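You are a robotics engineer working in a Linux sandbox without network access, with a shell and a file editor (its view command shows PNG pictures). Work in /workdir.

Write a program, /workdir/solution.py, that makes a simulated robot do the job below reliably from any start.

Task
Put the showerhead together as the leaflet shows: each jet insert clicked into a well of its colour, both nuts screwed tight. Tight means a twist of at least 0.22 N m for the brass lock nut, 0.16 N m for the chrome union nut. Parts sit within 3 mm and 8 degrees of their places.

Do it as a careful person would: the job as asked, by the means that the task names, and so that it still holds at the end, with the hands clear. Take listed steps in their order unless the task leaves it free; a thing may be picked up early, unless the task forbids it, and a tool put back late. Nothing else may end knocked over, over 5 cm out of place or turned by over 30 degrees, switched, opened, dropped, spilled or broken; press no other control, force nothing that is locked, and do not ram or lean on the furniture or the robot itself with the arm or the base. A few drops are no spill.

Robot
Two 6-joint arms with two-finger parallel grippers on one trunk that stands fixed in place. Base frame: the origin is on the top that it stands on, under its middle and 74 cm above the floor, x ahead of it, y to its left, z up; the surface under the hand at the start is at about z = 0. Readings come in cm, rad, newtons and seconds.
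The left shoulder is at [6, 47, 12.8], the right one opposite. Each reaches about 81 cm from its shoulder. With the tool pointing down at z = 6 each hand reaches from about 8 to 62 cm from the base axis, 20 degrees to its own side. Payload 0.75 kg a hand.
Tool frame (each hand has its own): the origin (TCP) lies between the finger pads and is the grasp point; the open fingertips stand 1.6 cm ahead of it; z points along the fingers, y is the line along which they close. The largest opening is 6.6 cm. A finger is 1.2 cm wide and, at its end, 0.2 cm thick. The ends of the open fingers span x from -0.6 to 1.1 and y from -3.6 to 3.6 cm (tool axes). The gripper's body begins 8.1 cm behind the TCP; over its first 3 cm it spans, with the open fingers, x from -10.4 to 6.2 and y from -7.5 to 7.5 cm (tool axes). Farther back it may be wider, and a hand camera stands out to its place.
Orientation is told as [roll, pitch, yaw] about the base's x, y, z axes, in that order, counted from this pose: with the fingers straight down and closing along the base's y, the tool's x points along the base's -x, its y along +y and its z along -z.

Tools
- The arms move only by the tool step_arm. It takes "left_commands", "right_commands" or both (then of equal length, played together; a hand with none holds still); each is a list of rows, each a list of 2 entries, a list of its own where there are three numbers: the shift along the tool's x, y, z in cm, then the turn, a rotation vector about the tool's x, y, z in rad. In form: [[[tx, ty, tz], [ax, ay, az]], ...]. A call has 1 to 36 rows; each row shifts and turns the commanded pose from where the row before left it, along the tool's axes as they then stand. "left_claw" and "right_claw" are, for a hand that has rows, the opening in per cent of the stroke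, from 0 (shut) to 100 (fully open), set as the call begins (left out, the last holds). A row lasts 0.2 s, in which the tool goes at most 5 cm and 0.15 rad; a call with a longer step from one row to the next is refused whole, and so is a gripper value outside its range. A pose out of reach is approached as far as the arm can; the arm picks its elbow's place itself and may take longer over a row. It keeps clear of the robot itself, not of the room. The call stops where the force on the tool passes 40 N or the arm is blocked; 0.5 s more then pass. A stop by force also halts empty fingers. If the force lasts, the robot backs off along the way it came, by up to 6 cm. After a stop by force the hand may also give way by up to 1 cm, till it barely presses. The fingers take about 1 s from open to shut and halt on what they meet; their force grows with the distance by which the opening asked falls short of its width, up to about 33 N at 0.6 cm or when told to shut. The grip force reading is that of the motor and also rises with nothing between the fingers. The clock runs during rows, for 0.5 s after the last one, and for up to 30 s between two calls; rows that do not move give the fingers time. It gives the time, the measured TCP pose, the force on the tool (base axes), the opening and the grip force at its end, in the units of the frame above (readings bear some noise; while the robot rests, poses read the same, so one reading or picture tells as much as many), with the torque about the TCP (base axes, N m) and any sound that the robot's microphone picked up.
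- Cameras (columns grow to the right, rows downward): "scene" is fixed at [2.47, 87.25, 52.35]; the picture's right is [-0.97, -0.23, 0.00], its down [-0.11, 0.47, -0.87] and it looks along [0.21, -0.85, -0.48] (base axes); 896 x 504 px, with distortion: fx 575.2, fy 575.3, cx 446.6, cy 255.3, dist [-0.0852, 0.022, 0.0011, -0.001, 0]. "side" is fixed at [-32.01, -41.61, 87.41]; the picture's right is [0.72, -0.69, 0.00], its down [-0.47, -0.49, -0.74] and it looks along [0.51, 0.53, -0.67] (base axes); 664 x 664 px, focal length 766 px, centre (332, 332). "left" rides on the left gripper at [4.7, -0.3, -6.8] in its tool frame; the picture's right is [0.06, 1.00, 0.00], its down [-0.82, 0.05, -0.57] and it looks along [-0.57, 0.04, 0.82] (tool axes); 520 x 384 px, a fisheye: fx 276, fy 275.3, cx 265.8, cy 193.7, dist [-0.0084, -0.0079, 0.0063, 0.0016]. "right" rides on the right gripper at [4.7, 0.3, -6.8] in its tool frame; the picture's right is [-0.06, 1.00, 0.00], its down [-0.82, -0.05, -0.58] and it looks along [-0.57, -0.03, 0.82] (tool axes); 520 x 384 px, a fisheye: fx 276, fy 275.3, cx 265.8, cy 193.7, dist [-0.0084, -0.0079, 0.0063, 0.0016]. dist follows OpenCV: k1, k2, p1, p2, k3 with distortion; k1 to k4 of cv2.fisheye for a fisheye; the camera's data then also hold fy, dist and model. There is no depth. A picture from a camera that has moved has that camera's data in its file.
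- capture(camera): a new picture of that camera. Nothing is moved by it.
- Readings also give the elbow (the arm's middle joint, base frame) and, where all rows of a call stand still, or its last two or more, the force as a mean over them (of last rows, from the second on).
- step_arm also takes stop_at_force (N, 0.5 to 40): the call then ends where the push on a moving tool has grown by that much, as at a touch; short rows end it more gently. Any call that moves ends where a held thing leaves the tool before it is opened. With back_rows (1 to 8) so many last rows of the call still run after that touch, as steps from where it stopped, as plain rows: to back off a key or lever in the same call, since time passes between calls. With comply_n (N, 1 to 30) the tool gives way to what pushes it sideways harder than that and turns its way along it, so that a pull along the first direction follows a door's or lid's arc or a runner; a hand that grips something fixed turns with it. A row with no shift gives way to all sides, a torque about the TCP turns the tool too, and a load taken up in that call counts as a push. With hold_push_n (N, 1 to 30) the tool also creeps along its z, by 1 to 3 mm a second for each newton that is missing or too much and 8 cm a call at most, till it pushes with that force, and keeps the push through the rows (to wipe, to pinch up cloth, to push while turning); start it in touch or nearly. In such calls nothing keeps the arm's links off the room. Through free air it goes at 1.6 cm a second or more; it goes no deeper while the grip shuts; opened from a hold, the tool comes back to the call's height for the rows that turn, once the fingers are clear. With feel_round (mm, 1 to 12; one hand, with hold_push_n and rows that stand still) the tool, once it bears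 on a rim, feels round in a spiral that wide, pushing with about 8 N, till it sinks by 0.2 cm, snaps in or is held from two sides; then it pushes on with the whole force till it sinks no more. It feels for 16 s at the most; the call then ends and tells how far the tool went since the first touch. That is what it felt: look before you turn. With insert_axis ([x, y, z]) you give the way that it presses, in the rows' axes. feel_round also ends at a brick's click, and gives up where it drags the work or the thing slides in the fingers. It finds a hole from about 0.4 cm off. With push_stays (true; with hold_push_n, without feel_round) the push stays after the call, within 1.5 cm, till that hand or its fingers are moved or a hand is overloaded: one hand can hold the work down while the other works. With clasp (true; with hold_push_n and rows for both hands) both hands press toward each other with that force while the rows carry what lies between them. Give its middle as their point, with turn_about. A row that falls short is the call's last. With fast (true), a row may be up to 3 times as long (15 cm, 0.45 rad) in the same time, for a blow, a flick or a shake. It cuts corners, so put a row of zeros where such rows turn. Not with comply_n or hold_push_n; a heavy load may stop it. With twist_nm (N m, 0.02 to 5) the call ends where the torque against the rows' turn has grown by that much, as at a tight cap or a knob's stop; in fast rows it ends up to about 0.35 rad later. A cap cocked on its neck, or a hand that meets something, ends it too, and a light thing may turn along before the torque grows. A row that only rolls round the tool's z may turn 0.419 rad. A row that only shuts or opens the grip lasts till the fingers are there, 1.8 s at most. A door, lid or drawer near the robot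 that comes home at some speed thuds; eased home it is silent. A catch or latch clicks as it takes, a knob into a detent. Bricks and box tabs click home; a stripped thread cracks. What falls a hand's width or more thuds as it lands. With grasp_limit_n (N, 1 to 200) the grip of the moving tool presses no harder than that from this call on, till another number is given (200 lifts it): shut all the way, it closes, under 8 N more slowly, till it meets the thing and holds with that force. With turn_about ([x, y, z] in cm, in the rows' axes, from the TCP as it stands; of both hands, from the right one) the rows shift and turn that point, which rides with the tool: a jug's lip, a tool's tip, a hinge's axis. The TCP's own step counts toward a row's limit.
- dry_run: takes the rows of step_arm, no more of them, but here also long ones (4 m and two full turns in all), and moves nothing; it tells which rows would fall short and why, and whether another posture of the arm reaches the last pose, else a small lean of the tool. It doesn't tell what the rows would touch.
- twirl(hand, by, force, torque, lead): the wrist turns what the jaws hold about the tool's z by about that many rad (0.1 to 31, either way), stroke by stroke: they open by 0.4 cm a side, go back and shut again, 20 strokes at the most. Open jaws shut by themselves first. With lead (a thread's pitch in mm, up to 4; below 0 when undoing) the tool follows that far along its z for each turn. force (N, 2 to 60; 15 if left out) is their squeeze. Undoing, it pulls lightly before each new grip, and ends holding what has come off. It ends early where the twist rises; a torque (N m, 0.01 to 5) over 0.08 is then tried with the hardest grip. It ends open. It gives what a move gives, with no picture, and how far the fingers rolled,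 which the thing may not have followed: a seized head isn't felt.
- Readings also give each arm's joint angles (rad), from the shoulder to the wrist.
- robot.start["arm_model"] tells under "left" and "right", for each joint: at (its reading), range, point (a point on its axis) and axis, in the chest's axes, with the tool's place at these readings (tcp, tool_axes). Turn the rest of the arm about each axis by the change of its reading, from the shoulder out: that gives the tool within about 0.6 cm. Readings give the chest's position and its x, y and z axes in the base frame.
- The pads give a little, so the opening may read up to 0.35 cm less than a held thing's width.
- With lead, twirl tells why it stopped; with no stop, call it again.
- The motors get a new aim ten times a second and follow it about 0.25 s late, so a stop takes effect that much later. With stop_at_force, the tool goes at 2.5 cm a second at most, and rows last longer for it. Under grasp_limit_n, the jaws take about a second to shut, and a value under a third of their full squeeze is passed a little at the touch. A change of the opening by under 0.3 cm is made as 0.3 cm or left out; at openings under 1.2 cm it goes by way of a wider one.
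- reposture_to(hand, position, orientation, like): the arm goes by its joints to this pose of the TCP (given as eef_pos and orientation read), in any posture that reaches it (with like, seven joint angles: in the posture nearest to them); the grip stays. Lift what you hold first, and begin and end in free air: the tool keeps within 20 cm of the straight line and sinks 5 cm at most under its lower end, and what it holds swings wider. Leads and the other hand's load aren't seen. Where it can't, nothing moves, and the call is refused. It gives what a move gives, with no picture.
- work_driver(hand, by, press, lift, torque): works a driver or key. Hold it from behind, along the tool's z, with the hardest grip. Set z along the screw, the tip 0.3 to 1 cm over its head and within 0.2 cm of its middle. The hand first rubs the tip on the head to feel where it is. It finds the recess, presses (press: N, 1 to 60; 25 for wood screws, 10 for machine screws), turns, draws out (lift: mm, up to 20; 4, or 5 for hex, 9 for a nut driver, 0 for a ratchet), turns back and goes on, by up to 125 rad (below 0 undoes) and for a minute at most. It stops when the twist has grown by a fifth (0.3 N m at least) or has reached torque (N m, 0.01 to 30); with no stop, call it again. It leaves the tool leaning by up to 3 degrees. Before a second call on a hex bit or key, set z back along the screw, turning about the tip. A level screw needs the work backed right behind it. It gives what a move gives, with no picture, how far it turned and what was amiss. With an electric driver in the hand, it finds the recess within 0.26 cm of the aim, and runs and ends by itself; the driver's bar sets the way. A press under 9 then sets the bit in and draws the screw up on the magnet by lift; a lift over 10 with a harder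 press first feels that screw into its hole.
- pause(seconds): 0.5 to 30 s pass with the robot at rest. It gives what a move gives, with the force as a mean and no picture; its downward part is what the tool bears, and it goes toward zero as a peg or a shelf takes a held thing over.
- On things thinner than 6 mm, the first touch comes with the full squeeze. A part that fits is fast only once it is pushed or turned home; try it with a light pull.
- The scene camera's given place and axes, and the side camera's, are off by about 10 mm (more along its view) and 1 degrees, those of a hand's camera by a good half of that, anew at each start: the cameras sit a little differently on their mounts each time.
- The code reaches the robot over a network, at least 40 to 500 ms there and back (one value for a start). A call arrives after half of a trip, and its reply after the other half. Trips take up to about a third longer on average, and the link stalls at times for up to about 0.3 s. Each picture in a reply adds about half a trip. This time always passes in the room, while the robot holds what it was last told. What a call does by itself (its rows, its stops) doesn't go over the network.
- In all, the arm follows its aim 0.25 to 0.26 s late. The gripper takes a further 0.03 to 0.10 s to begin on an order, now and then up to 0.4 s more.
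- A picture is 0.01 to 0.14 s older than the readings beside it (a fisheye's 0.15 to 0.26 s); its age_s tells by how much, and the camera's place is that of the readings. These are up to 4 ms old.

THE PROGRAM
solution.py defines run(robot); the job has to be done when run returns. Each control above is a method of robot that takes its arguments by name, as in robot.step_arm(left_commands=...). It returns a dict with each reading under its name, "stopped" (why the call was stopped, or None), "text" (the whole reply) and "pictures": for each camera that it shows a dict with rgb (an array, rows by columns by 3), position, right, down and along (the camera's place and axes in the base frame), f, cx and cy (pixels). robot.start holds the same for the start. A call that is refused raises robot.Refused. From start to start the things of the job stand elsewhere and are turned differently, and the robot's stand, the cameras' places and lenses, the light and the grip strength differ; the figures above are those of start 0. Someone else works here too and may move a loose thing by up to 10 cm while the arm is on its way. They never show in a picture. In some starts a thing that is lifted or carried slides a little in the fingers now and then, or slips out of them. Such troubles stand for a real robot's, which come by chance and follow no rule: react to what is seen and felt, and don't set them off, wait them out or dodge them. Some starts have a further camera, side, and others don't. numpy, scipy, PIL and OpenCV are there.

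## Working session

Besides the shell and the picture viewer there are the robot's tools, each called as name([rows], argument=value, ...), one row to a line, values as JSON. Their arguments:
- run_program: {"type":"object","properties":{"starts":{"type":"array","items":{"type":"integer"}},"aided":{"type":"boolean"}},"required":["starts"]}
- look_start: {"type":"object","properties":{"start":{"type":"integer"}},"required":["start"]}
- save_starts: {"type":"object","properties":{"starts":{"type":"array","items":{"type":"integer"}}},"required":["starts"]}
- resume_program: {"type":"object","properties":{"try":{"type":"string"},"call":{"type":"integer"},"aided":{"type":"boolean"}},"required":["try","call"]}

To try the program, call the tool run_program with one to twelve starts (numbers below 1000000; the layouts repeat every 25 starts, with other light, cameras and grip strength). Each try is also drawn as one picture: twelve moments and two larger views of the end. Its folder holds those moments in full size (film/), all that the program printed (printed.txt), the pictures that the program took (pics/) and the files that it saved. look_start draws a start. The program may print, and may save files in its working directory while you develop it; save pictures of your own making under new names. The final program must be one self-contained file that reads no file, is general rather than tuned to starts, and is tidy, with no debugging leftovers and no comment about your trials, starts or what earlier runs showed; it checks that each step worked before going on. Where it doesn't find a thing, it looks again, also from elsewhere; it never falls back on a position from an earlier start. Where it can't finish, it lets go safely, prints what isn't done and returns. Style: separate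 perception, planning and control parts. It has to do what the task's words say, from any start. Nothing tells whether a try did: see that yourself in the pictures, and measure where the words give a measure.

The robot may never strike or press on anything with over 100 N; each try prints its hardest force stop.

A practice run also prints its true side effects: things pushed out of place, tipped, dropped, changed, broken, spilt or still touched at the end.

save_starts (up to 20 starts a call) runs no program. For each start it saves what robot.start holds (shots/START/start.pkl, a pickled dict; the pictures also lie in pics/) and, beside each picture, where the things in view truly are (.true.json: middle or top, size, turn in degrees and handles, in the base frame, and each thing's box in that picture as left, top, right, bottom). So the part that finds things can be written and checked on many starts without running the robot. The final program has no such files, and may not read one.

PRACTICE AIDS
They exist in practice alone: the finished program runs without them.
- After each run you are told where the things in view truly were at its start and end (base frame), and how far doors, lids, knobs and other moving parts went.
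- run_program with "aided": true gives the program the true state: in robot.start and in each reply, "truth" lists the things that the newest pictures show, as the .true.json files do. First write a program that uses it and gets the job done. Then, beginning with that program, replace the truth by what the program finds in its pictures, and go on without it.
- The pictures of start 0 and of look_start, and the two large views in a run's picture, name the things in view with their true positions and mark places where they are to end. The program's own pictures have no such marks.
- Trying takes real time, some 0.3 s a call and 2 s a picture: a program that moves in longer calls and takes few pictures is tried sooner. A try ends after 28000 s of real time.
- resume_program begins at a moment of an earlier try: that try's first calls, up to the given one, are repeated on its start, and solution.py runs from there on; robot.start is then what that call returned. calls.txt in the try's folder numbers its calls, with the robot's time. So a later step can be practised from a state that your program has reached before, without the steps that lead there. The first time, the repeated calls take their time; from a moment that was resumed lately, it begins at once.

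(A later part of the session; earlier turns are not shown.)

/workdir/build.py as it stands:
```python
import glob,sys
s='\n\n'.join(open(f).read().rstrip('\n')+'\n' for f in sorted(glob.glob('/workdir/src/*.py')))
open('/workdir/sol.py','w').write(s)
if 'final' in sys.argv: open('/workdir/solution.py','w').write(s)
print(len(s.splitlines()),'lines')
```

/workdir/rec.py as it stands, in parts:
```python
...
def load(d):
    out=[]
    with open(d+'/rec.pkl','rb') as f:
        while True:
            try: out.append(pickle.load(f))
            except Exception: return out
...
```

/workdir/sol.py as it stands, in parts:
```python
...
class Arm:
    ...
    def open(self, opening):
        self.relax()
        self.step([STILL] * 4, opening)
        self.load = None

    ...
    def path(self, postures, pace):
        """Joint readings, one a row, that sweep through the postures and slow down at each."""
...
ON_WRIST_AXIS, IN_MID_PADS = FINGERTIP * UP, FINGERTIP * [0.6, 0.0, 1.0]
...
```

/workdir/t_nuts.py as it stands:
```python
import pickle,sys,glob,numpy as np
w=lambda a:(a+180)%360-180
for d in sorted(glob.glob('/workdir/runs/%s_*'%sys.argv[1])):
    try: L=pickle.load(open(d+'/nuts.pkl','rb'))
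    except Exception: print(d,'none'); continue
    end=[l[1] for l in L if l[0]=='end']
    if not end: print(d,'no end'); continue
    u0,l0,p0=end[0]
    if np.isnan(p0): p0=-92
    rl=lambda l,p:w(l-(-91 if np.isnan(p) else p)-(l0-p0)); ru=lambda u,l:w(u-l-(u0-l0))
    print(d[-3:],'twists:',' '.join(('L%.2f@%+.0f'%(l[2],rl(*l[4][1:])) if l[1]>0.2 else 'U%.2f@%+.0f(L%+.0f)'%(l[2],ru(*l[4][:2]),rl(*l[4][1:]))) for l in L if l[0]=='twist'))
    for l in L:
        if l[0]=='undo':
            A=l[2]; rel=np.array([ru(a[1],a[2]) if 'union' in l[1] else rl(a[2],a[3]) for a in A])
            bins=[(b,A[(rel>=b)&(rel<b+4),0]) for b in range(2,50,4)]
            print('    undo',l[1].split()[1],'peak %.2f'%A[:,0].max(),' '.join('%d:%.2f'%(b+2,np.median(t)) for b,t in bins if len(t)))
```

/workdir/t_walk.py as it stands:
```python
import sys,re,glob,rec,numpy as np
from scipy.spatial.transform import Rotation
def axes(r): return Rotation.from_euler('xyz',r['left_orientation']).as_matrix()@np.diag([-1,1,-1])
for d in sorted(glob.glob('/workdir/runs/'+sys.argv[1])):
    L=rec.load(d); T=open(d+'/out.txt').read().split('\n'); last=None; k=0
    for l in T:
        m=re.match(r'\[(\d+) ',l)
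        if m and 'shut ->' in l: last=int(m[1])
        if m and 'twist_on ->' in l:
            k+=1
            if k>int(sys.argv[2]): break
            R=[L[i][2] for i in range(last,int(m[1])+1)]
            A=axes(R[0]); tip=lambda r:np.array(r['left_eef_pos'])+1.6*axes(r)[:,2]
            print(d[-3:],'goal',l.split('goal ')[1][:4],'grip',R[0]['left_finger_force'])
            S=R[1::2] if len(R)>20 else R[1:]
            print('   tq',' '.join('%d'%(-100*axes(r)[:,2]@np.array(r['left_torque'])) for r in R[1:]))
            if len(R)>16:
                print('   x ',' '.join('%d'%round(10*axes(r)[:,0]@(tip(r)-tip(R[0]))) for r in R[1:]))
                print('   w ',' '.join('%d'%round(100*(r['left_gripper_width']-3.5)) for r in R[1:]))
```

```bash
cd /workdir && python3 - <<'E'
import pickle,numpy as np
np.set_printoptions(precision=2,suppress=True,linewidth=200)
for d in ('051_start326','052_start326'):
    L=pickle.load(open('runs/'+d+'/nuts.pkl','rb'))
    for l in L:
        if l[0]=='undo': print(l[1]); print(l[2].T)
        else: print(l)
E
```

```text
('twist', 0.22, np.float64(0.4405336644354747), 0.05, [-178.0, 144.0, -91.0])
('twist', 0.22, np.float64(0.520466253002617), 0.05, [-178.0, 141.0, -91.0])
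('twist', 0.16, np.float64(0.3196372285504641), np.float64(0.04509142803850503), [132.0, 138.0, -92.0])
('twist', 0.22, np.float64(0.44563905452748115), np.float64(0.04509142803850503), [130.0, 135.0, -92.0])
('twist', 0.22, np.float64(0.42165765192892335), np.float64(0.04509142803850503), [129.0, 135.0, -92.0])
('twist', 0.22, np.float64(0.5304499383930326), np.float64(0.04509142803850503), [127.0, 132.0, -92.0])
('end', [127.0, 132.0, -92.0])
chrome union nut
[[ -0.03   0.01   0.2    0.22   0.26   0.3    0.27   0.31   0.3    0.29   0.23   0.23   0.18   0.18   0.16   0.1    0.07   0.06  -0.     0.03   0.03   0.01]
 [129.   130.   131.   131.   131.   133.   135.   136.   138.   140.   142.   144.   146.   149.   151.   153.   155.   158.   159.   162.   164.   166.  ]
 [134.   136.   136.   136.   136.   136.   137.   137.   137.   137.   138.   138.   138.   138.   138.   138.   139.   139.   139.   139.   139.   139.  ]
 [-89.   -88.   -88.   -88.   -88.   -88.   -88.   -88.   -88.   -88.   -88.   -88.   -88.   -88.   -88.   -88.   -88.   -88.   -88.   -88.   -88.   -88.  ]]
brass lock nut
[[   0.3     0.28    0.24    0.22    0.03    0.15    0.15    0.2     0.26    0.28    0.31    0.37    0.39    0.31    0.32    0.37    0.09    0.08    0.14    0.18    0.22    0.23    0.23    0.33
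     0.23    0.12    0.1     0.15    0.04    0.13   -0.01    0.07    0.19    0.19    0.26    0.08    0.13    0.02    0.07    0.08    0.12    0.09    0.1     0.12    0.11    0.11    0.15   -0.
     0.15   -0.  ]
 [ 166.    166.    166.    167.    167.    167.    167.    167.    167.    167.    167.    168.    168.    169.    169.    169.    169.    169.    169.    169.    170.    170.    170.    170.
   170.    172.    174.    176.    176.    176.    177.    176.    176.    176.    177.    179.   -179.   -176.   -174.   -173.   -170.   -169.   -167.   -165.   -163.   -161.   -159.   -156.
  -155.   -152.  ]
 [ 139.    139.    139.    139.    139.    139.    139.    139.    140.    140.    140.    140.    141.    141.    141.    142.    142.    142.    142.    142.    142.    142.    142.    143.
   143.    143.    143.    143.    143.    143.    143.    143.    143.    143.    144.    145.    145.    145.    145.    145.    145.    145.    145.    145.    145.    145.    145.    145.
   145.    145.  ]
 [ -88.    -88.    -88.    -88.    -88.    -88.    -88.    -88.    -88.    -88.    -88.    -88.    -88.    -88.    -88.    -88.    -88.    -88.    -88.    -88.    -88.    -88.    -88.    -88.
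   -88.    -88.    -88.    -88.    -88.    -88.    -88.    -88.    -88.    -88.    -88.    -88.    -88.    -88.    -88.    -88.    -88.    -88.    -88.    -88.    -88.    -88.    -88.    -88.
   -88.    -88.  ]]
('twist', 0.22, np.float64(0.5122534222867798), 0.05, [-178.0, 141.0, -91.0])
('twist', 0.16, np.float64(0.3008735047630094), np.float64(0.034508537774237194), [151.0, 139.0, -92.0])
('twist', 0.22, np.float64(0.5035769310241003), np.float64(0.034508537774237194), [146.0, 134.0, -92.0])
('end', [146.0, 134.0, -92.0])
chrome union nut
[[  -0.01    0.19    0.28    0.3     0.3     0.29    0.28    0.24    0.17    0.18    0.16    0.11    0.15    0.11    0.09    0.04    0.06    0.06    0.05    0.08    0.06    0.03]
 [ 148.    149.    151.    152.    154.    157.    159.    161.    163.    165.    167.    169.    172.    174.    176.    178.   -180.   -178.   -176.   -174.   -172.   -170.  ]
 [ 136.    137.    137.    138.    138.    138.    139.    139.    139.    139.    139.    139.    139.    139.    139.    139.    139.    139.    139.    139.    139.    139.  ]
 [ -90.    -89.    -88.    -88.    -88.    -88.    -88.    -88.    -88.    -88.    -88.    -88.    -88.    -88.    -88.    -88.    -88.    -88.    -88.    -88.    -88.    -89.  ]]
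brass lock nut
[[   0.25    0.25    0.2     0.19    0.16    0.12    0.06    0.11    0.21    0.31    0.31    0.32    0.24    0.21    0.17    0.16    0.12    0.14    0.09    0.04    0.08    0.03    0.04    0.03
     0.02]
 [-170.   -170.   -169.   -169.   -169.   -169.   -169.   -169.   -169.   -168.   -168.   -166.   -163.   -161.   -159.   -156.   -154.   -152.   -150.   -148.   -146.   -144.   -142.   -140.
  -138.  ]
 [ 139.    139.    140.    140.    140.    140.    140.    140.    140.    141.    141.    143.    146.    148.    150.    153.    154.    157.    159.    161.    163.    165.    167.    169.
   171.  ]
 [ -89.    -89.    -89.    -89.    -89.    -89.    -89.    -89.    -89.    -88.    -88.    -88.    -88.    -88.    -88.    -88.    -88.    -88.    -89.    -89.    -89.    -89.    -89.    -89.
   -89.  ]]
```

```bash
cd /workdir
cp -r src src_052
cat > solution.py <<'E'
import sys; sys.path.insert(0,'/workdir'); sys.dont_write_bytecode=True
from x_nuts import run
E
df -h /workdir | tail -1
```

```text
/dev/vda        252G  5.8G   76G   8% /
```

run_program(starts=[324,331,332,333,334,335,336,337], aided=true)

```text
start 324: the program ran to its end; ended at 1749 s after 928 calls; force stops 0; side effects: none; picture: runs/053_start324/film.png
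truly, at the start (base frame, cm): spreader disc middle [40.4, 35.5, 1.8], turned 72.0 degrees; back shell middle [39.2, -11.5, 3.3], turned -90.0 degrees; rubber washer middle [41.5, 22.5, 2.1], turned -90.0 degrees; red strainer middle [25.7, 35.8, 1.6], turned -143.0 degrees; brass swivel middle [21.2, 30.7, 3.1], turned -123.0 degrees; orange jet insert middle [20.1, -2.5, 1.9], turned 165.0 degrees; green jet insert middle [28.0, -2.5, 1.9], turned -90.0 degrees; orange jet insert middle [8.5, -0.8, 1.0], turned -2.0 degrees; green jet insert middle [20.9, -19.6, 1.9], turned -21.0 degrees; orange jet insert middle [29.0, -15.9, 1.9], turned -134.0 degrees; green jet insert middle [27.4, -8.7, 1.9], turned 133.0 degrees; brass lock nut middle [28.4, 24.6, 2.2], turned 132.0 degrees; chrome union nut middle [23.4, 45.1, 1.6], turned -104.0 degrees; face plate middle [33.1, 10.0, 4.6], turned -90.0 degrees; blue work board middle [33.0, 10.0, 1.1], turned -90.0 degrees; orange t-shirt middle [35.6, 61.8, 3.2], its own corners (two of the hem, then the upper outer ends) [[36.0, 53.9, 0.1], [35.2, 61.1, 0.1], [45.4, 66.7, 0.1], [27.9, 56.3, 0.1]], the middle of its top edge [37.9, 70.2, 0.5], 20% lying open
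truly, at the end (base frame, cm): spreader disc middle [34.5, 10.0, 4.2], turned 37.0 degrees; back shell middle [34.4, 10.0, 4.4], turned -50.0 degrees; rubber washer middle [34.4, 10.0, 7.0], turned -106.0 degrees; red strainer middle [34.4, 10.0, 10.0], turned -135.0 degrees; brass swivel middle [34.4, 10.0, 11.8], turned -97.0 degrees; orange jet insert middle [36.5, 13.8, 2.4], turned 120.0 degrees; green jet insert middle [38.7, 10.0, 2.4], turned -23.0 degrees; orange jet insert middle [36.6, 6.3, 2.4], turned -17.0 degrees; green jet insert middle [32.3, 6.3, 2.4], turned -62.0 degrees; orange jet insert middle [30.1, 10.0, 2.4], turned -47.0 degrees; green jet insert middle [32.2, 13.7, 2.4], turned 153.0 degrees; brass lock nut middle [34.4, 10.0, 8.5], turned 147.0 degrees; chrome union nut middle [34.4, 10.0, 10.5], turned -83.0 degrees; face plate middle [33.3, 10.0, 4.6], turned -90.0 degrees; blue work board middle [33.0, 10.0, 1.1], turned -90.0 degrees; showerhead leaflet middle [61.4, 11.1, 13.3], turned -89.0 degrees

start 331: the program ran to its end; ended at 1724 s after 990 calls; force stops 0; side effects: none; picture: runs/053_start331/film.png
truly, at the start (base frame, cm): spreader disc middle [39.0, 32.5, 1.8], turned -90.0 degrees; back shell middle [39.2, -11.5, 3.3], turned -90.0 degrees; rubber washer middle [41.5, 22.5, 2.1], turned -90.0 degrees; red strainer middle [30.0, 32.8, 1.6], turned -104.0 degrees; brass swivel middle [34.6, 47.1, 1.1], turned 1.0 degrees; orange jet insert middle [21.4, -7.6, 1.9], turned -141.0 degrees; green jet insert middle [24.6, -14.1, 1.9], turned 48.0 degrees; orange jet insert middle [11.1, 7.5, 1.0], turned 7.0 degrees; green jet insert middle [27.9, -1.0, 1.9], turned -64.0 degrees;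 orange jet insert middle [20.0, -14.9, 1.9], turned -69.0 degrees; green jet insert middle [21.4, 14.6, 1.9], turned 4.0 degrees; brass lock nut middle [4.1, 21.3, 1.3], turned -132.0 degrees; chrome union nut middle [22.5, 38.4, 2.5], turned 104.0 degrees; face plate middle [33.1, 10.0, 4.6], turned -90.0 degrees; blue work board middle [33.0, 10.0, 1.1], turned -90.0 degrees; showerhead leaflet middle [58.7, 12.6, 13.3], turned -90.0 degrees
truly, at the end (base frame, cm): spreader disc middle [34.5, 9.9, 4.2], turned -119.0 degrees; back shell middle [34.4, 9.9, 4.4], turned -48.0 degrees; rubber washer middle [34.4, 10.0, 7.0], turned -108.0 degrees; red strainer middle [34.4, 9.9, 10.0], turned -83.0 degrees; brass swivel middle [34.4, 10.0, 11.8], turned 58.0 degrees; orange jet insert middle [36.5, 13.7, 2.4], turned 175.0 degrees; green jet insert middle [32.3, 6.2, 2.4], turned 7.0 degrees; orange jet insert middle [30.1, 9.9, 2.4], turned 105.0 degrees; green jet insert middle [32.2, 13.7, 2.4], turned -58.0 degrees; orange jet insert middle [36.6, 6.3, 2.4], turned -66.0 degrees; green jet insert middle [38.7, 10.0, 2.4], turned 70.0 degrees; brass lock nut middle [34.4, 10.0, 8.5], turned -63.0 degrees; chrome union nut middle [34.4, 10.0, 10.5], turned 101.0 degrees; face plate middle [33.3, 9.9, 4.6], turned -89.0 degrees; blue work board middle [33.0, 10.0, 1.1], turned -90.0 degrees; showerhead leaflet middle [58.7, 12.6, 13.3], turned -90.0 degrees

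start 332: the program ran to its end; ended at 1967 s after 959 calls; force stops 0; side effects: none; picture: runs/053_start332/film.png
truly, at the start (base frame, cm): spreader disc middle [42.1, 40.7, 1.8], turned 6.0 degrees; back shell middle [39.2, -11.5, 3.3], turned -90.0 degrees; rubber washer middle [41.5, 22.5, 2.1], turned -90.0 degrees; red strainer middle [11.0, 20.3, 0.7], turned 66.0 degrees; brass swivel middle [13.7, 23.8, 1.1], turned -92.0 degrees; orange jet insert middle [11.9, 5.2, 1.0], turned 84.0 degrees; green jet insert middle [22.3, 11.4, 1.9], turned 80.0 degrees; orange jet insert middle [15.7, -6.8, 1.0], turned 135.0 degrees; green jet insert middle [21.4, -19.0, 1.9], turned 91.0 degrees; orange jet insert middle [16.9, -14.5, 1.2], turned -91.0 degrees; green jet insert middle [26.5, -1.7, 1.9], turned 42.0 degrees; brass lock nut middle [20.7, 45.8, 1.3], turned 141.0 degrees; chrome union nut middle [20.8, 35.4, 2.5], turned -29.0 degrees; face plate middle [33.1, 10.0, 4.6], turned -90.0 degrees; blue work board middle [33.0, 10.0, 1.1], turned -90.0 degrees; orange t-shirt middle [35.6, 61.8, 3.2], its own corners (two of the hem, then the upper outer ends) [[36.0, 53.9, 0.1], [35.2, 61.1, 0.1], [45.4, 66.7, 0.1], [27.9, 56.3, 0.1]], the middle of its top edge [37.9, 70.2, 0.5], 20% lying open
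truly, at the end (base frame, cm): spreader disc middle [34.2, 10.2, 4.2], turned -35.0 degrees; back shell middle [34.3, 10.2, 4.4], turned -48.0 degrees; rubber washer middle [34.2, 10.2, 7.0], turned -106.0 degrees; red strainer middle [34.2, 10.2, 10.0], turned 124.0 degrees; brass swivel middle [34.2, 10.2, 11.8], turned -135.0 degrees; orange jet insert middle [29.9, 10.1, 2.4], turned 140.0 degrees; green jet insert middle [31.9, 13.9, 2.4], turned 70.0 degrees; orange jet insert middle [36.2, 14.0, 2.4], turned 97.0 degrees; green jet insert middle [32.2, 6.4, 2.4], turned 50.0 degrees; orange jet insert middle [36.5, 6.6, 2.4], turned -132.0 degrees; green jet insert middle [38.5, 10.4, 2.4], turned 110.0 degrees; brass lock nut middle [34.2, 10.2, 8.5], turned 133.0 degrees; chrome union nut middle [34.2, 10.2, 10.5], turned 28.0 degrees; face plate middle [33.1, 10.2, 4.6], turned -88.0 degrees; blue work board middle [33.0, 10.0, 1.1], turned -90.0 degrees; showerhead leaflet middle [61.5, 9.4, 13.3], turned -91.0 degrees

start 333: the program ran to its end; ended at 1879 s after 1026 calls; force stops 0; side effects: none; picture: runs/053_start333/film.png
truly, at the start (base frame, cm): spreader disc middle [39.0, 32.5, 1.8], turned -90.0 degrees; back shell middle [39.2, -11.5, 3.3], turned -90.0 degrees; rubber washer middle [41.5, 22.5, 2.1], turned -90.0 degrees; red strainer middle [15.9, 28.3, 0.7], turned -150.0 degrees; brass swivel middle [21.0, 39.6, 3.1], turned 174.0 degrees; orange jet insert middle [14.2, -9.1, 1.0], turned -92.0 degrees; green jet insert middle [21.9, 10.0, 1.9], turned -13.0 degrees; orange jet insert middle [14.4, -2.8, 1.0], turned 92.0 degrees; green jet insert middle [28.9, -16.6, 1.9], turned 108.0 degrees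; orange jet insert middle [27.9, -22.2, 1.4], turned 30.0 degrees; green jet insert middle [19.7, -19.5, 1.9], turned -112.0 degrees; brass lock nut middle [25.8, 29.5, 2.2], turned 25.0 degrees; chrome union nut middle [29.9, 35.1, 2.5], turned 180.0 degrees; orange t-shirt middle [35.6, 61.8, 3.2], its own corners (two of the hem, then the upper outer ends) [[36.0, 53.9, 0.1], [35.2, 61.1, 0.1], [45.4, 66.7, 0.1], [27.9, 56.3, 0.1]], the middle of its top edge [37.9, 70.2, 0.5], 20% lying open
truly, at the end (base frame, cm): spreader disc middle [34.4, 10.0, 4.2], turned -119.0 degrees; back shell middle [34.4, 10.0, 4.4], turned -51.0 degrees; rubber washer middle [34.4, 10.0, 7.0], turned -66.0 degrees; red strainer middle [34.4, 10.0, 10.0], turned -116.0 degrees; brass swivel middle [34.4, 10.0, 11.8], turned 172.0 degrees; orange jet insert middle [36.5, 13.7, 2.4], turned -115.0 degrees; green jet insert middle [38.7, 10.0, 2.4], turned 23.0 degrees; orange jet insert middle [36.5, 6.3, 2.4], turned -123.0 degrees; green jet insert middle [32.2, 13.7, 2.4], turned 134.0 degrees; orange jet insert middle [30.1, 9.9, 2.4], turned 62.0 degrees; green jet insert middle [32.2, 6.2, 2.4], turned -155.0 degrees; brass lock nut middle [34.4, 10.0, 8.5], turned 32.0 degrees; chrome union nut middle [34.4, 10.0, 10.5], turned 179.0 degrees; face plate middle [33.3, 10.0, 4.6], turned -90.0 degrees; blue work board middle [33.0, 10.0, 1.1], turned -90.0 degrees; showerhead leaflet middle [58.4, 8.5, 13.3], turned -91.0 degrees

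start 334: the program ran to its end; ended at 1837 s after 1025 calls; force stops 0; side effects: none; picture: runs/053_start334/film.png
truly, at the start (base frame, cm): spreader disc middle [39.3, 34.2, 1.8], turned -15.0 degrees; back shell middle [39.2, -11.5, 3.3], turned -90.0 degrees; rubber washer middle [41.5, 22.5, 2.1], turned -90.0 degrees; red strainer middle [20.2, 39.3, 1.6], turned -139.0 degrees; brass swivel middle [27.6, 46.7, 2.2], turned 165.0 degrees; orange jet insert middle [21.9, 6.4, 1.9], turned -106.0 degrees; green jet insert middle [23.0, -22.2, 1.3], turned 75.0 degrees; orange jet insert middle [9.1, 2.9, 1.0], turned 178.0 degrees; green jet insert middle [28.6, -14.0, 1.9], turned -4.0 degrees; orange jet insert middle [26.9, -0.8, 1.9], turned 125.0 degrees; green jet insert middle [21.9, 16.9, 1.9], turned 38.0 degrees; brass lock nut middle [13.0, 29.7, 1.3], turned 21.0 degrees; chrome union nut middle [24.8, 24.4, 2.5], turned -36.0 degrees; face plate middle [33.1, 10.0, 4.6], turned -90.0 degrees; blue work board middle [33.0, 10.0, 1.1], turned -90.0 degrees; orange t-shirt middle [35.6, 61.8, 3.2], its own corners (two of the hem, then the upper outer ends) [[36.0, 53.9, 0.1], [35.2, 61.1, 0.1], [45.4, 66.7, 0.1], [27.9, 56.3, 0.1]], the middle of its top edge [37.9, 70.2, 0.5], 20% lying open
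truly, at the end (base frame, cm): spreader disc middle [34.2, 10.2, 4.2], turned -46.0 degrees; back shell middle [34.2, 10.2, 4.4], turned -48.0 degrees; rubber washer middle [34.3, 10.2, 7.0], turned -109.0 degrees; red strainer middle [34.2, 10.2, 10.0], turned -130.0 degrees; brass swivel middle [34.2, 10.2, 11.8], turned 142.0 degrees; orange jet insert middle [36.2, 14.0, 2.4], turned -153.0 degrees; green jet insert middle [32.2, 6.4, 2.4], turned 7.0 degrees; orange jet insert middle [36.5, 6.5, 2.4], turned 148.0 degrees; green jet insert middle [32.0, 13.8, 2.4], turned 39.0 degrees; orange jet insert middle [29.9, 10.0, 2.4], turned -166.0 degrees; green jet insert middle [38.5, 10.3, 2.4], turned 104.0 degrees; brass lock nut middle [34.2, 10.2, 8.5], turned 61.0 degrees; chrome union nut middle [34.2, 10.2, 10.5], turned -29.0 degrees; face plate middle [33.1, 10.1, 4.6], turned -88.0 degrees; blue work board middle [33.0, 10.0, 1.1], turned -90.0 degrees; showerhead leaflet middle [62.0, 6.3, 13.3], turned -90.0 degrees

start 335: the program ran to its end; ended at 1486 s after 922 calls; force stops 0; side effects: none; picture: runs/053_start335/film.png
truly, at the start (base frame, cm): spreader disc middle [37.4, 38.0, 1.8], turned 29.0 degrees; back shell middle [39.2, -11.5, 3.3], turned -90.0 degrees; rubber washer middle [41.5, 22.5, 2.1], turned -90.0 degrees; red strainer middle [15.8, 20.3, 0.7], turned -73.0 degrees; brass swivel middle [27.8, 49.5, 2.2], turned 126.0 degrees; orange jet insert middle [15.5, -8.4, 1.0], turned -170.0 degrees; green jet insert middle [27.4, -0.4, 1.9], turned -176.0 degrees; orange jet insert middle [15.9, 4.3, 1.0], turned -137.0 degrees; green jet insert middle [24.6, -16.2, 1.9], turned 8.0 degrees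; orange jet insert middle [21.1, 11.0, 1.9], turned 89.0 degrees; green jet insert middle [29.4, -17.0, 1.9], turned 160.0 degrees; brass lock nut middle [8.3, 29.2, 1.3], turned -99.0 degrees; chrome union nut middle [9.7, 21.1, 1.6], turned -126.0 degrees; face plate middle [33.1, 10.0, 4.6], turned -90.0 degrees; blue work board middle [33.0, 10.0, 1.1], turned -90.0 degrees; orange t-shirt middle [35.6, 61.8, 3.2], its own corners (two of the hem, then the upper outer ends) [[36.0, 53.9, 0.1], [35.2, 61.1, 0.1], [45.4, 66.7, 0.1], [27.9, 56.3, 0.1]], the middle of its top edge [37.9, 70.2, 0.5], 20% lying open
truly, at the end (base frame, cm): spreader disc middle [34.1, 10.3, 4.2], turned -7.0 degrees; back shell middle [34.1, 10.3, 4.4], turned -49.0 degrees; rubber washer middle [34.1, 10.3, 7.0], turned -105.0 degrees; red strainer middle [34.1, 10.2, 10.0], turned -4.0 degrees; brass swivel middle [34.2, 10.2, 11.8], turned -166.0 degrees; orange jet insert middle [36.4, 6.6, 2.4], turned -147.0 degrees; green jet insert middle [38.4, 10.4, 2.4], turned -108.0 degrees; orange jet insert middle [29.8, 10.1, 2.4], turned -58.0 degrees; green jet insert middle [31.9, 13.9, 2.4], turned 46.0 degrees; orange jet insert middle [36.2, 14.0, 2.4], turned 39.0 degrees; green jet insert middle [32.1, 6.4, 2.4], turned 129.0 degrees; brass lock nut middle [34.1, 10.2, 8.5], turned -39.0 degrees; chrome union nut middle [34.1, 10.2, 10.5], turned -1.0 degrees; face plate middle [33.0, 10.2, 4.6], turned -88.0 degrees; blue work board middle [33.0, 10.1, 1.1], turned -90.0 degrees; showerhead leaflet middle [60.7, 11.4, 13.3], turned -89.0 degrees

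start 336: the program ran to its end; ended at 1833 s after 916 calls; force stops 0; side effects: none; picture: runs/053_start336/film.png
truly, at the start (base frame, cm): spreader disc middle [43.4, 39.4, 1.8], turned 94.0 degrees; back shell middle [39.2, -11.5, 3.3], turned -90.0 degrees; rubber washer middle [41.5, 22.5, 2.1], turned -90.0 degrees; red strainer middle [23.7, 41.6, 1.2], turned -35.0 degrees; brass swivel middle [28.4, 35.8, 3.1], turned -139.0 degrees; orange jet insert middle [12.6, 5.9, 1.0], turned -23.0 degrees; green jet insert middle [31.8, -1.0, 1.9], turned -100.0 degrees; orange jet insert middle [14.5, -4.5, 1.0], turned 109.0 degrees; green jet insert middle [24.2, -14.3, 1.9], turned -83.0 degrees; orange jet insert middle [23.8, -20.1, 1.9], turned -80.0 degrees; green jet insert middle [29.2, -11.3, 1.9], turned 170.0 degrees; brass lock nut middle [9.7, 24.0, 1.3], turned -177.0 degrees; chrome union nut middle [25.4, 21.5, 2.5], turned 75.0 degrees; face plate middle [33.1, 10.0, 4.6], turned -90.0 degrees; blue work board middle [33.0, 10.0, 1.1], turned -90.0 degrees; showerhead leaflet middle [61.7, 13.0, 13.3], turned -90.0 degrees
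truly, at the end (base frame, cm): spreader disc middle [34.2, 10.2, 4.2], turned 55.0 degrees; back shell middle [34.1, 10.2, 4.4], turned -47.0 degrees; rubber washer middle [34.2, 10.2, 7.0], turned -107.0 degrees; red strainer middle [34.2, 10.3, 10.0], turned -95.0 degrees; brass swivel middle [34.1, 10.3, 11.8], turned -131.0 degrees; orange jet insert middle [36.2, 14.0, 2.4], turned -61.0 degrees; green jet insert middle [38.5, 10.4, 2.4], turned -21.0 degrees; orange jet insert middle [29.9, 10.1, 2.4], turned -168.0 degrees; green jet insert middle [31.9, 13.9, 2.4], turned -65.0 degrees; orange jet insert middle [36.4, 6.6, 2.4], turned -55.0 degrees; green jet insert middle [32.2, 6.5, 2.4], turned 180.0 degrees; brass lock nut middle [34.2, 10.3, 8.5], turned -124.0 degrees; chrome union nut middle [34.2, 10.3, 10.5], turned 86.0 degrees; face plate middle [33.1, 10.2, 4.6], turned -88.0 degrees; blue work board middle [33.0, 10.0, 1.1], turned -90.0 degrees; showerhead leaflet middle [61.7, 13.0, 13.3], turned -90.0 degrees

start 337: the program ran to its end; ended at 1980 s after 1040 calls; force stops 0; side effects: none; picture: runs/053_start337/film.png
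truly, at the start (base frame, cm): spreader disc middle [40.4, 41.3, 1.8], turned 80.0 degrees; back shell middle [39.2, -11.5, 3.3], turned -90.0 degrees; rubber washer middle [41.5, 22.5, 2.1], turned -90.0 degrees; red strainer middle [18.5, 27.3, 1.1], turned -161.0 degrees; brass swivel middle [15.0, 37.5, 1.1], turned 62.0 degrees; orange jet insert middle [11.5, -3.7, 1.0], turned 0.0 degrees; green jet insert middle [29.5, -0.8, 1.9], turned 135.0 degrees; orange jet insert middle [10.6, 5.4, 1.0], turned 154.0 degrees; green jet insert middle [28.0, -17.0, 1.9], turned 6.0 degrees; orange jet insert middle [27.6, -8.1, 1.9], turned -91.0 degrees; green jet insert middle [20.3, -19.0, 1.9], turned -148.0 degrees; brass lock nut middle [26.9, 42.3, 1.8], turned 104.0 degrees; chrome union nut middle [23.0, 21.3, 2.5], turned -69.0 degrees; face plate middle [33.1, 10.0, 4.6], turned -90.0 degrees; blue work board middle [33.0, 10.0, 1.1], turned -90.0 degrees; showerhead leaflet middle [61.1, 8.9, 13.3], turned -92.0 degrees
truly, at the end (base frame, cm): spreader disc middle [34.3, 10.2, 4.2], turned 45.0 degrees; back shell middle [34.3, 10.2, 4.4], turned -48.0 degrees; rubber washer middle [34.3, 10.2, 7.0], turned -106.0 degrees; red strainer middle [34.3, 10.2, 10.0], turned -169.0 degrees; brass swivel middle [34.2, 10.1, 11.8], turned 154.0 degrees; orange jet insert middle [36.5, 6.6, 2.4], turned 142.0 degrees; green jet insert middle [38.5, 10.4, 2.4], turned -144.0 degrees; orange jet insert middle [36.2, 14.0, 2.4], turned 140.0 degrees; green jet insert middle [31.9, 13.9, 2.4], turned 34.0 degrees; orange jet insert middle [29.9, 10.1, 2.4], turned -10.0 degrees; green jet insert middle [32.2, 6.4, 2.4], turned 167.0 degrees; brass lock nut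 middle [34.2, 10.2, 8.5], turned 125.0 degrees; chrome union nut middle [34.2, 10.2, 10.5], turned 6.0 degrees; face plate middle [33.1, 10.2, 4.6], turned -88.0 degrees; blue work board middle [33.0, 10.0, 1.1], turned -90.0 degrees; showerhead leaflet middle [61.1, 8.9, 13.3], turned -92.0 degrees
```

```bash
cd /workdir; python3 t_nuts.py 053; for d in runs/053_*; do echo $d; grep -v "^\[" $d/printed.txt | grep -v "^ " | tail -4; grep -c TROUBLE $d/out.txt; done; python3 t_walk.py '053_*' 12 | grep -A0 "   x "
```

```text
324 twists: L0.51@+6 U0.31@+0(L+3) L0.52@+0
    undo union peak 0.32 4:0.30 8:0.29 12:0.24 16:0.19 20:0.17 24:0.11 28:0.05 32:0.04 36:0.05
    undo lock peak 0.35 4:0.24 8:0.31 12:0.19 16:0.18 20:0.12 24:0.08 28:0.03 32:0.05 36:0.06
331 twists: L0.54@+2 U0.40@+0(L+1) L0.53@+0
    undo union peak 0.35 4:0.20 8:0.30 12:0.24 16:0.19 20:0.16 24:0.08 28:0.05 32:0.04 36:0.04
    undo lock peak 0.47 4:0.23 8:0.39 12:0.31 16:0.22 20:0.17 24:0.11 28:0.10 32:0.05 36:0.06 40:0.06 44:0.06
332 twists: L0.52@+8 U0.34@+1(L+3) L0.53@+0
    undo union peak 0.36 4:0.35 8:0.32 12:0.23 16:0.22 20:0.17 24:0.10 28:0.08 32:0.03 36:0.07 40:0.05
    undo lock peak 0.35 4:0.22 8:0.31 12:0.24 16:0.18 20:0.15 24:0.08 28:0.05 32:0.07 36:0.02
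333 twists: L0.45@+8 U0.33@-1(L+4) L0.51@+1
    undo union peak 0.30 4:0.28 8:0.28 12:0.22 16:0.15 20:0.11 24:0.09 28:0.04 32:0.01
    undo lock peak 0.41 4:0.34 8:0.28 12:0.19 16:0.17 20:0.14 24:0.09 28:0.06 32:-0.00
334 twists: L0.07@+126 L0.42@+10 L0.51@+9 U0.33@+0(L+4) L0.52@+0
    undo union peak 0.34 4:0.33 8:0.29 12:0.25 16:0.18 20:0.21 24:0.10 28:0.07 32:0.04 36:0.03 40:0.04
    undo lock peak 0.39 4:0.33 8:0.29 12:0.22 16:0.16 20:0.13 24:0.07 28:-0.00 32:0.01 36:0.05
335 twists: L0.46@+9 U0.31@+0(L+6) L0.56@+0
    undo union peak 0.35 4:0.31 8:0.32 12:0.28 16:0.24 20:0.18 24:0.12 28:0.09 32:0.07 36:0.07 40:0.05 44:0.07 48:0.07
    undo lock peak 0.44 4:0.26 8:0.28 12:0.25 16:0.18 20:0.13 24:0.10 28:0.08 32:0.07 36:0.05 40:0.07 44:0.04
336 twists: L0.53@+6 U0.31@+0(L+4) L0.52@+0
    undo union peak 0.34 4:0.33 8:0.28 12:0.27 16:0.22 20:0.19 24:0.12 28:0.06 32:0.04 36:0.04
    undo lock peak 0.39 4:0.35 8:0.32 12:0.24 16:0.18 20:0.15 24:0.07 28:0.06 32:0.04 36:0.06
337 twists: L0.52@+7 U0.35@+0(L+3) L0.50@+0
    undo union peak 0.32 4:0.32 8:0.29 12:0.24 16:0.20 20:0.17 24:0.12 28:0.07 32:0.03 36:0.04
    undo lock peak 0.38 4:0.31 8:0.33 12:0.22 16:0.18 20:0.14 24:0.09 28:0.07 32:0.03 36:0.06 40:0.05
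runs/053_start324
0
runs/053_start331
1
runs/053_start332
1
runs/053_start333
2
runs/053_start334
0
runs/053_start335
0
runs/053_start336
0
runs/053_start337
3
   x  0 0 0 -1 -1 -1 -1 -1 -1 -1 -2 -2 -2 -2 -2 -2 -2
--
   x  0 0 0 0 0 0 0 0 0 0 0 0 0 0 0 0
--
   x  0 1 1 0 0 -1 -1 -1 -2 -2 -2 -2 -2 -2 -2 -3 -3 -3 -3
--
   x  0 1 0 0 0 0 0 0 0 0 0 0 0 0 0 -1
--
   x  0 0 0 0 1 2 2 1 0 0 0 -1 0 0 -1 -2 -2 -2 -2 -2 -3 -3 -4 -5 -6
--
   x  0 0 0 0 0 0 1 1 1 1 1 1 1 1 1 1
--
   x  0 0 0 0 0 0 1 1 1 1 0 0 -1 -1 -2 -3 -3 -3 -4 -4 -4 -5 -5
--
   x  0 1 1 1 1 1 1 0 0 -1 -1 -1 -2 -2 -2 -2 -3 -4 -4 -5 -6
--
   x  -1 -1 -1 -1 -1 -1 -1 -1 -1 -1 -1 -1 -1 -1 -1 -2
--
   x  0 0 0 0 -1 -1 -1 -1 -1 -1 -2 -2 -2 -2 -3 -3
```

```bash
cd /workdir && for d in runs/053_*; do echo $d; grep TROUBLE $d/out.txt; grep -v "^\[" $d/out.txt | grep -v "^ " | tail -4; done
```

```text
runs/053_start324
The showerhead is put together.
real 2235 cpu 44
runs/053_start331
[281 t497]   take TROUBLE it is not where it was
orange jet insert: it is not where it was
The showerhead is put together.
real 2213 cpu 90
runs/053_start332
[129 t257]   take TROUBLE it is not where it was
orange jet insert: it is not where it was
The showerhead is put together.
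real 2510 cpu 69
runs/053_start333
[111 t221]   put_on TROUBLE the orange jet insert slipped out of the fingers
[542 t1032]   take TROUBLE it is not where it was
green jet insert or orange jet insert: the orange jet insert slipped out of the fingers
rubber washer: it is not where it was
The showerhead is put together.
real 2365 cpu 58
runs/053_start334
The showerhead is put together.
real 2342 cpu 44
runs/053_start335
The showerhead is put together.
real 1917 cpu 41
runs/053_start336
The showerhead is put together.
real 2398 cpu 46
runs/053_start337
[98 t181]   take TROUBLE it is not where it was
[460 t917]   put_on TROUBLE the back shell slipped out of the fingers
[553 t1090]   take TROUBLE it is not where it was
back shell: the back shell slipped out of the fingers
brass lock nut: it is not where it was
The showerhead is put together.
real 2492 cpu 95
```

```bash
cd /workdir && python3 build.py final && cp solution.py final_054.py && rm -rf src_054 && cp -r src src_054 && md5sum solution.py && wc -l solution.py && grep -n "open(\|pickle\|import " solution.py | grep -v "arm.open\|builder.open\|def open\|helper.open" ; python3 -m pyflakes solution.py 2>/dev/null
```

```text
2393 lines
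e912532059c10431ff4603a24d4dfcf0  solution.py
2393 solution.py
3:import contextlib
4:import functools
5:import itertools
6:from collections import namedtuple
8:import cv2
9:import numpy as np
10:from scipy.optimize import least_squares
11:from scipy.spatial.transform import Rotation
```

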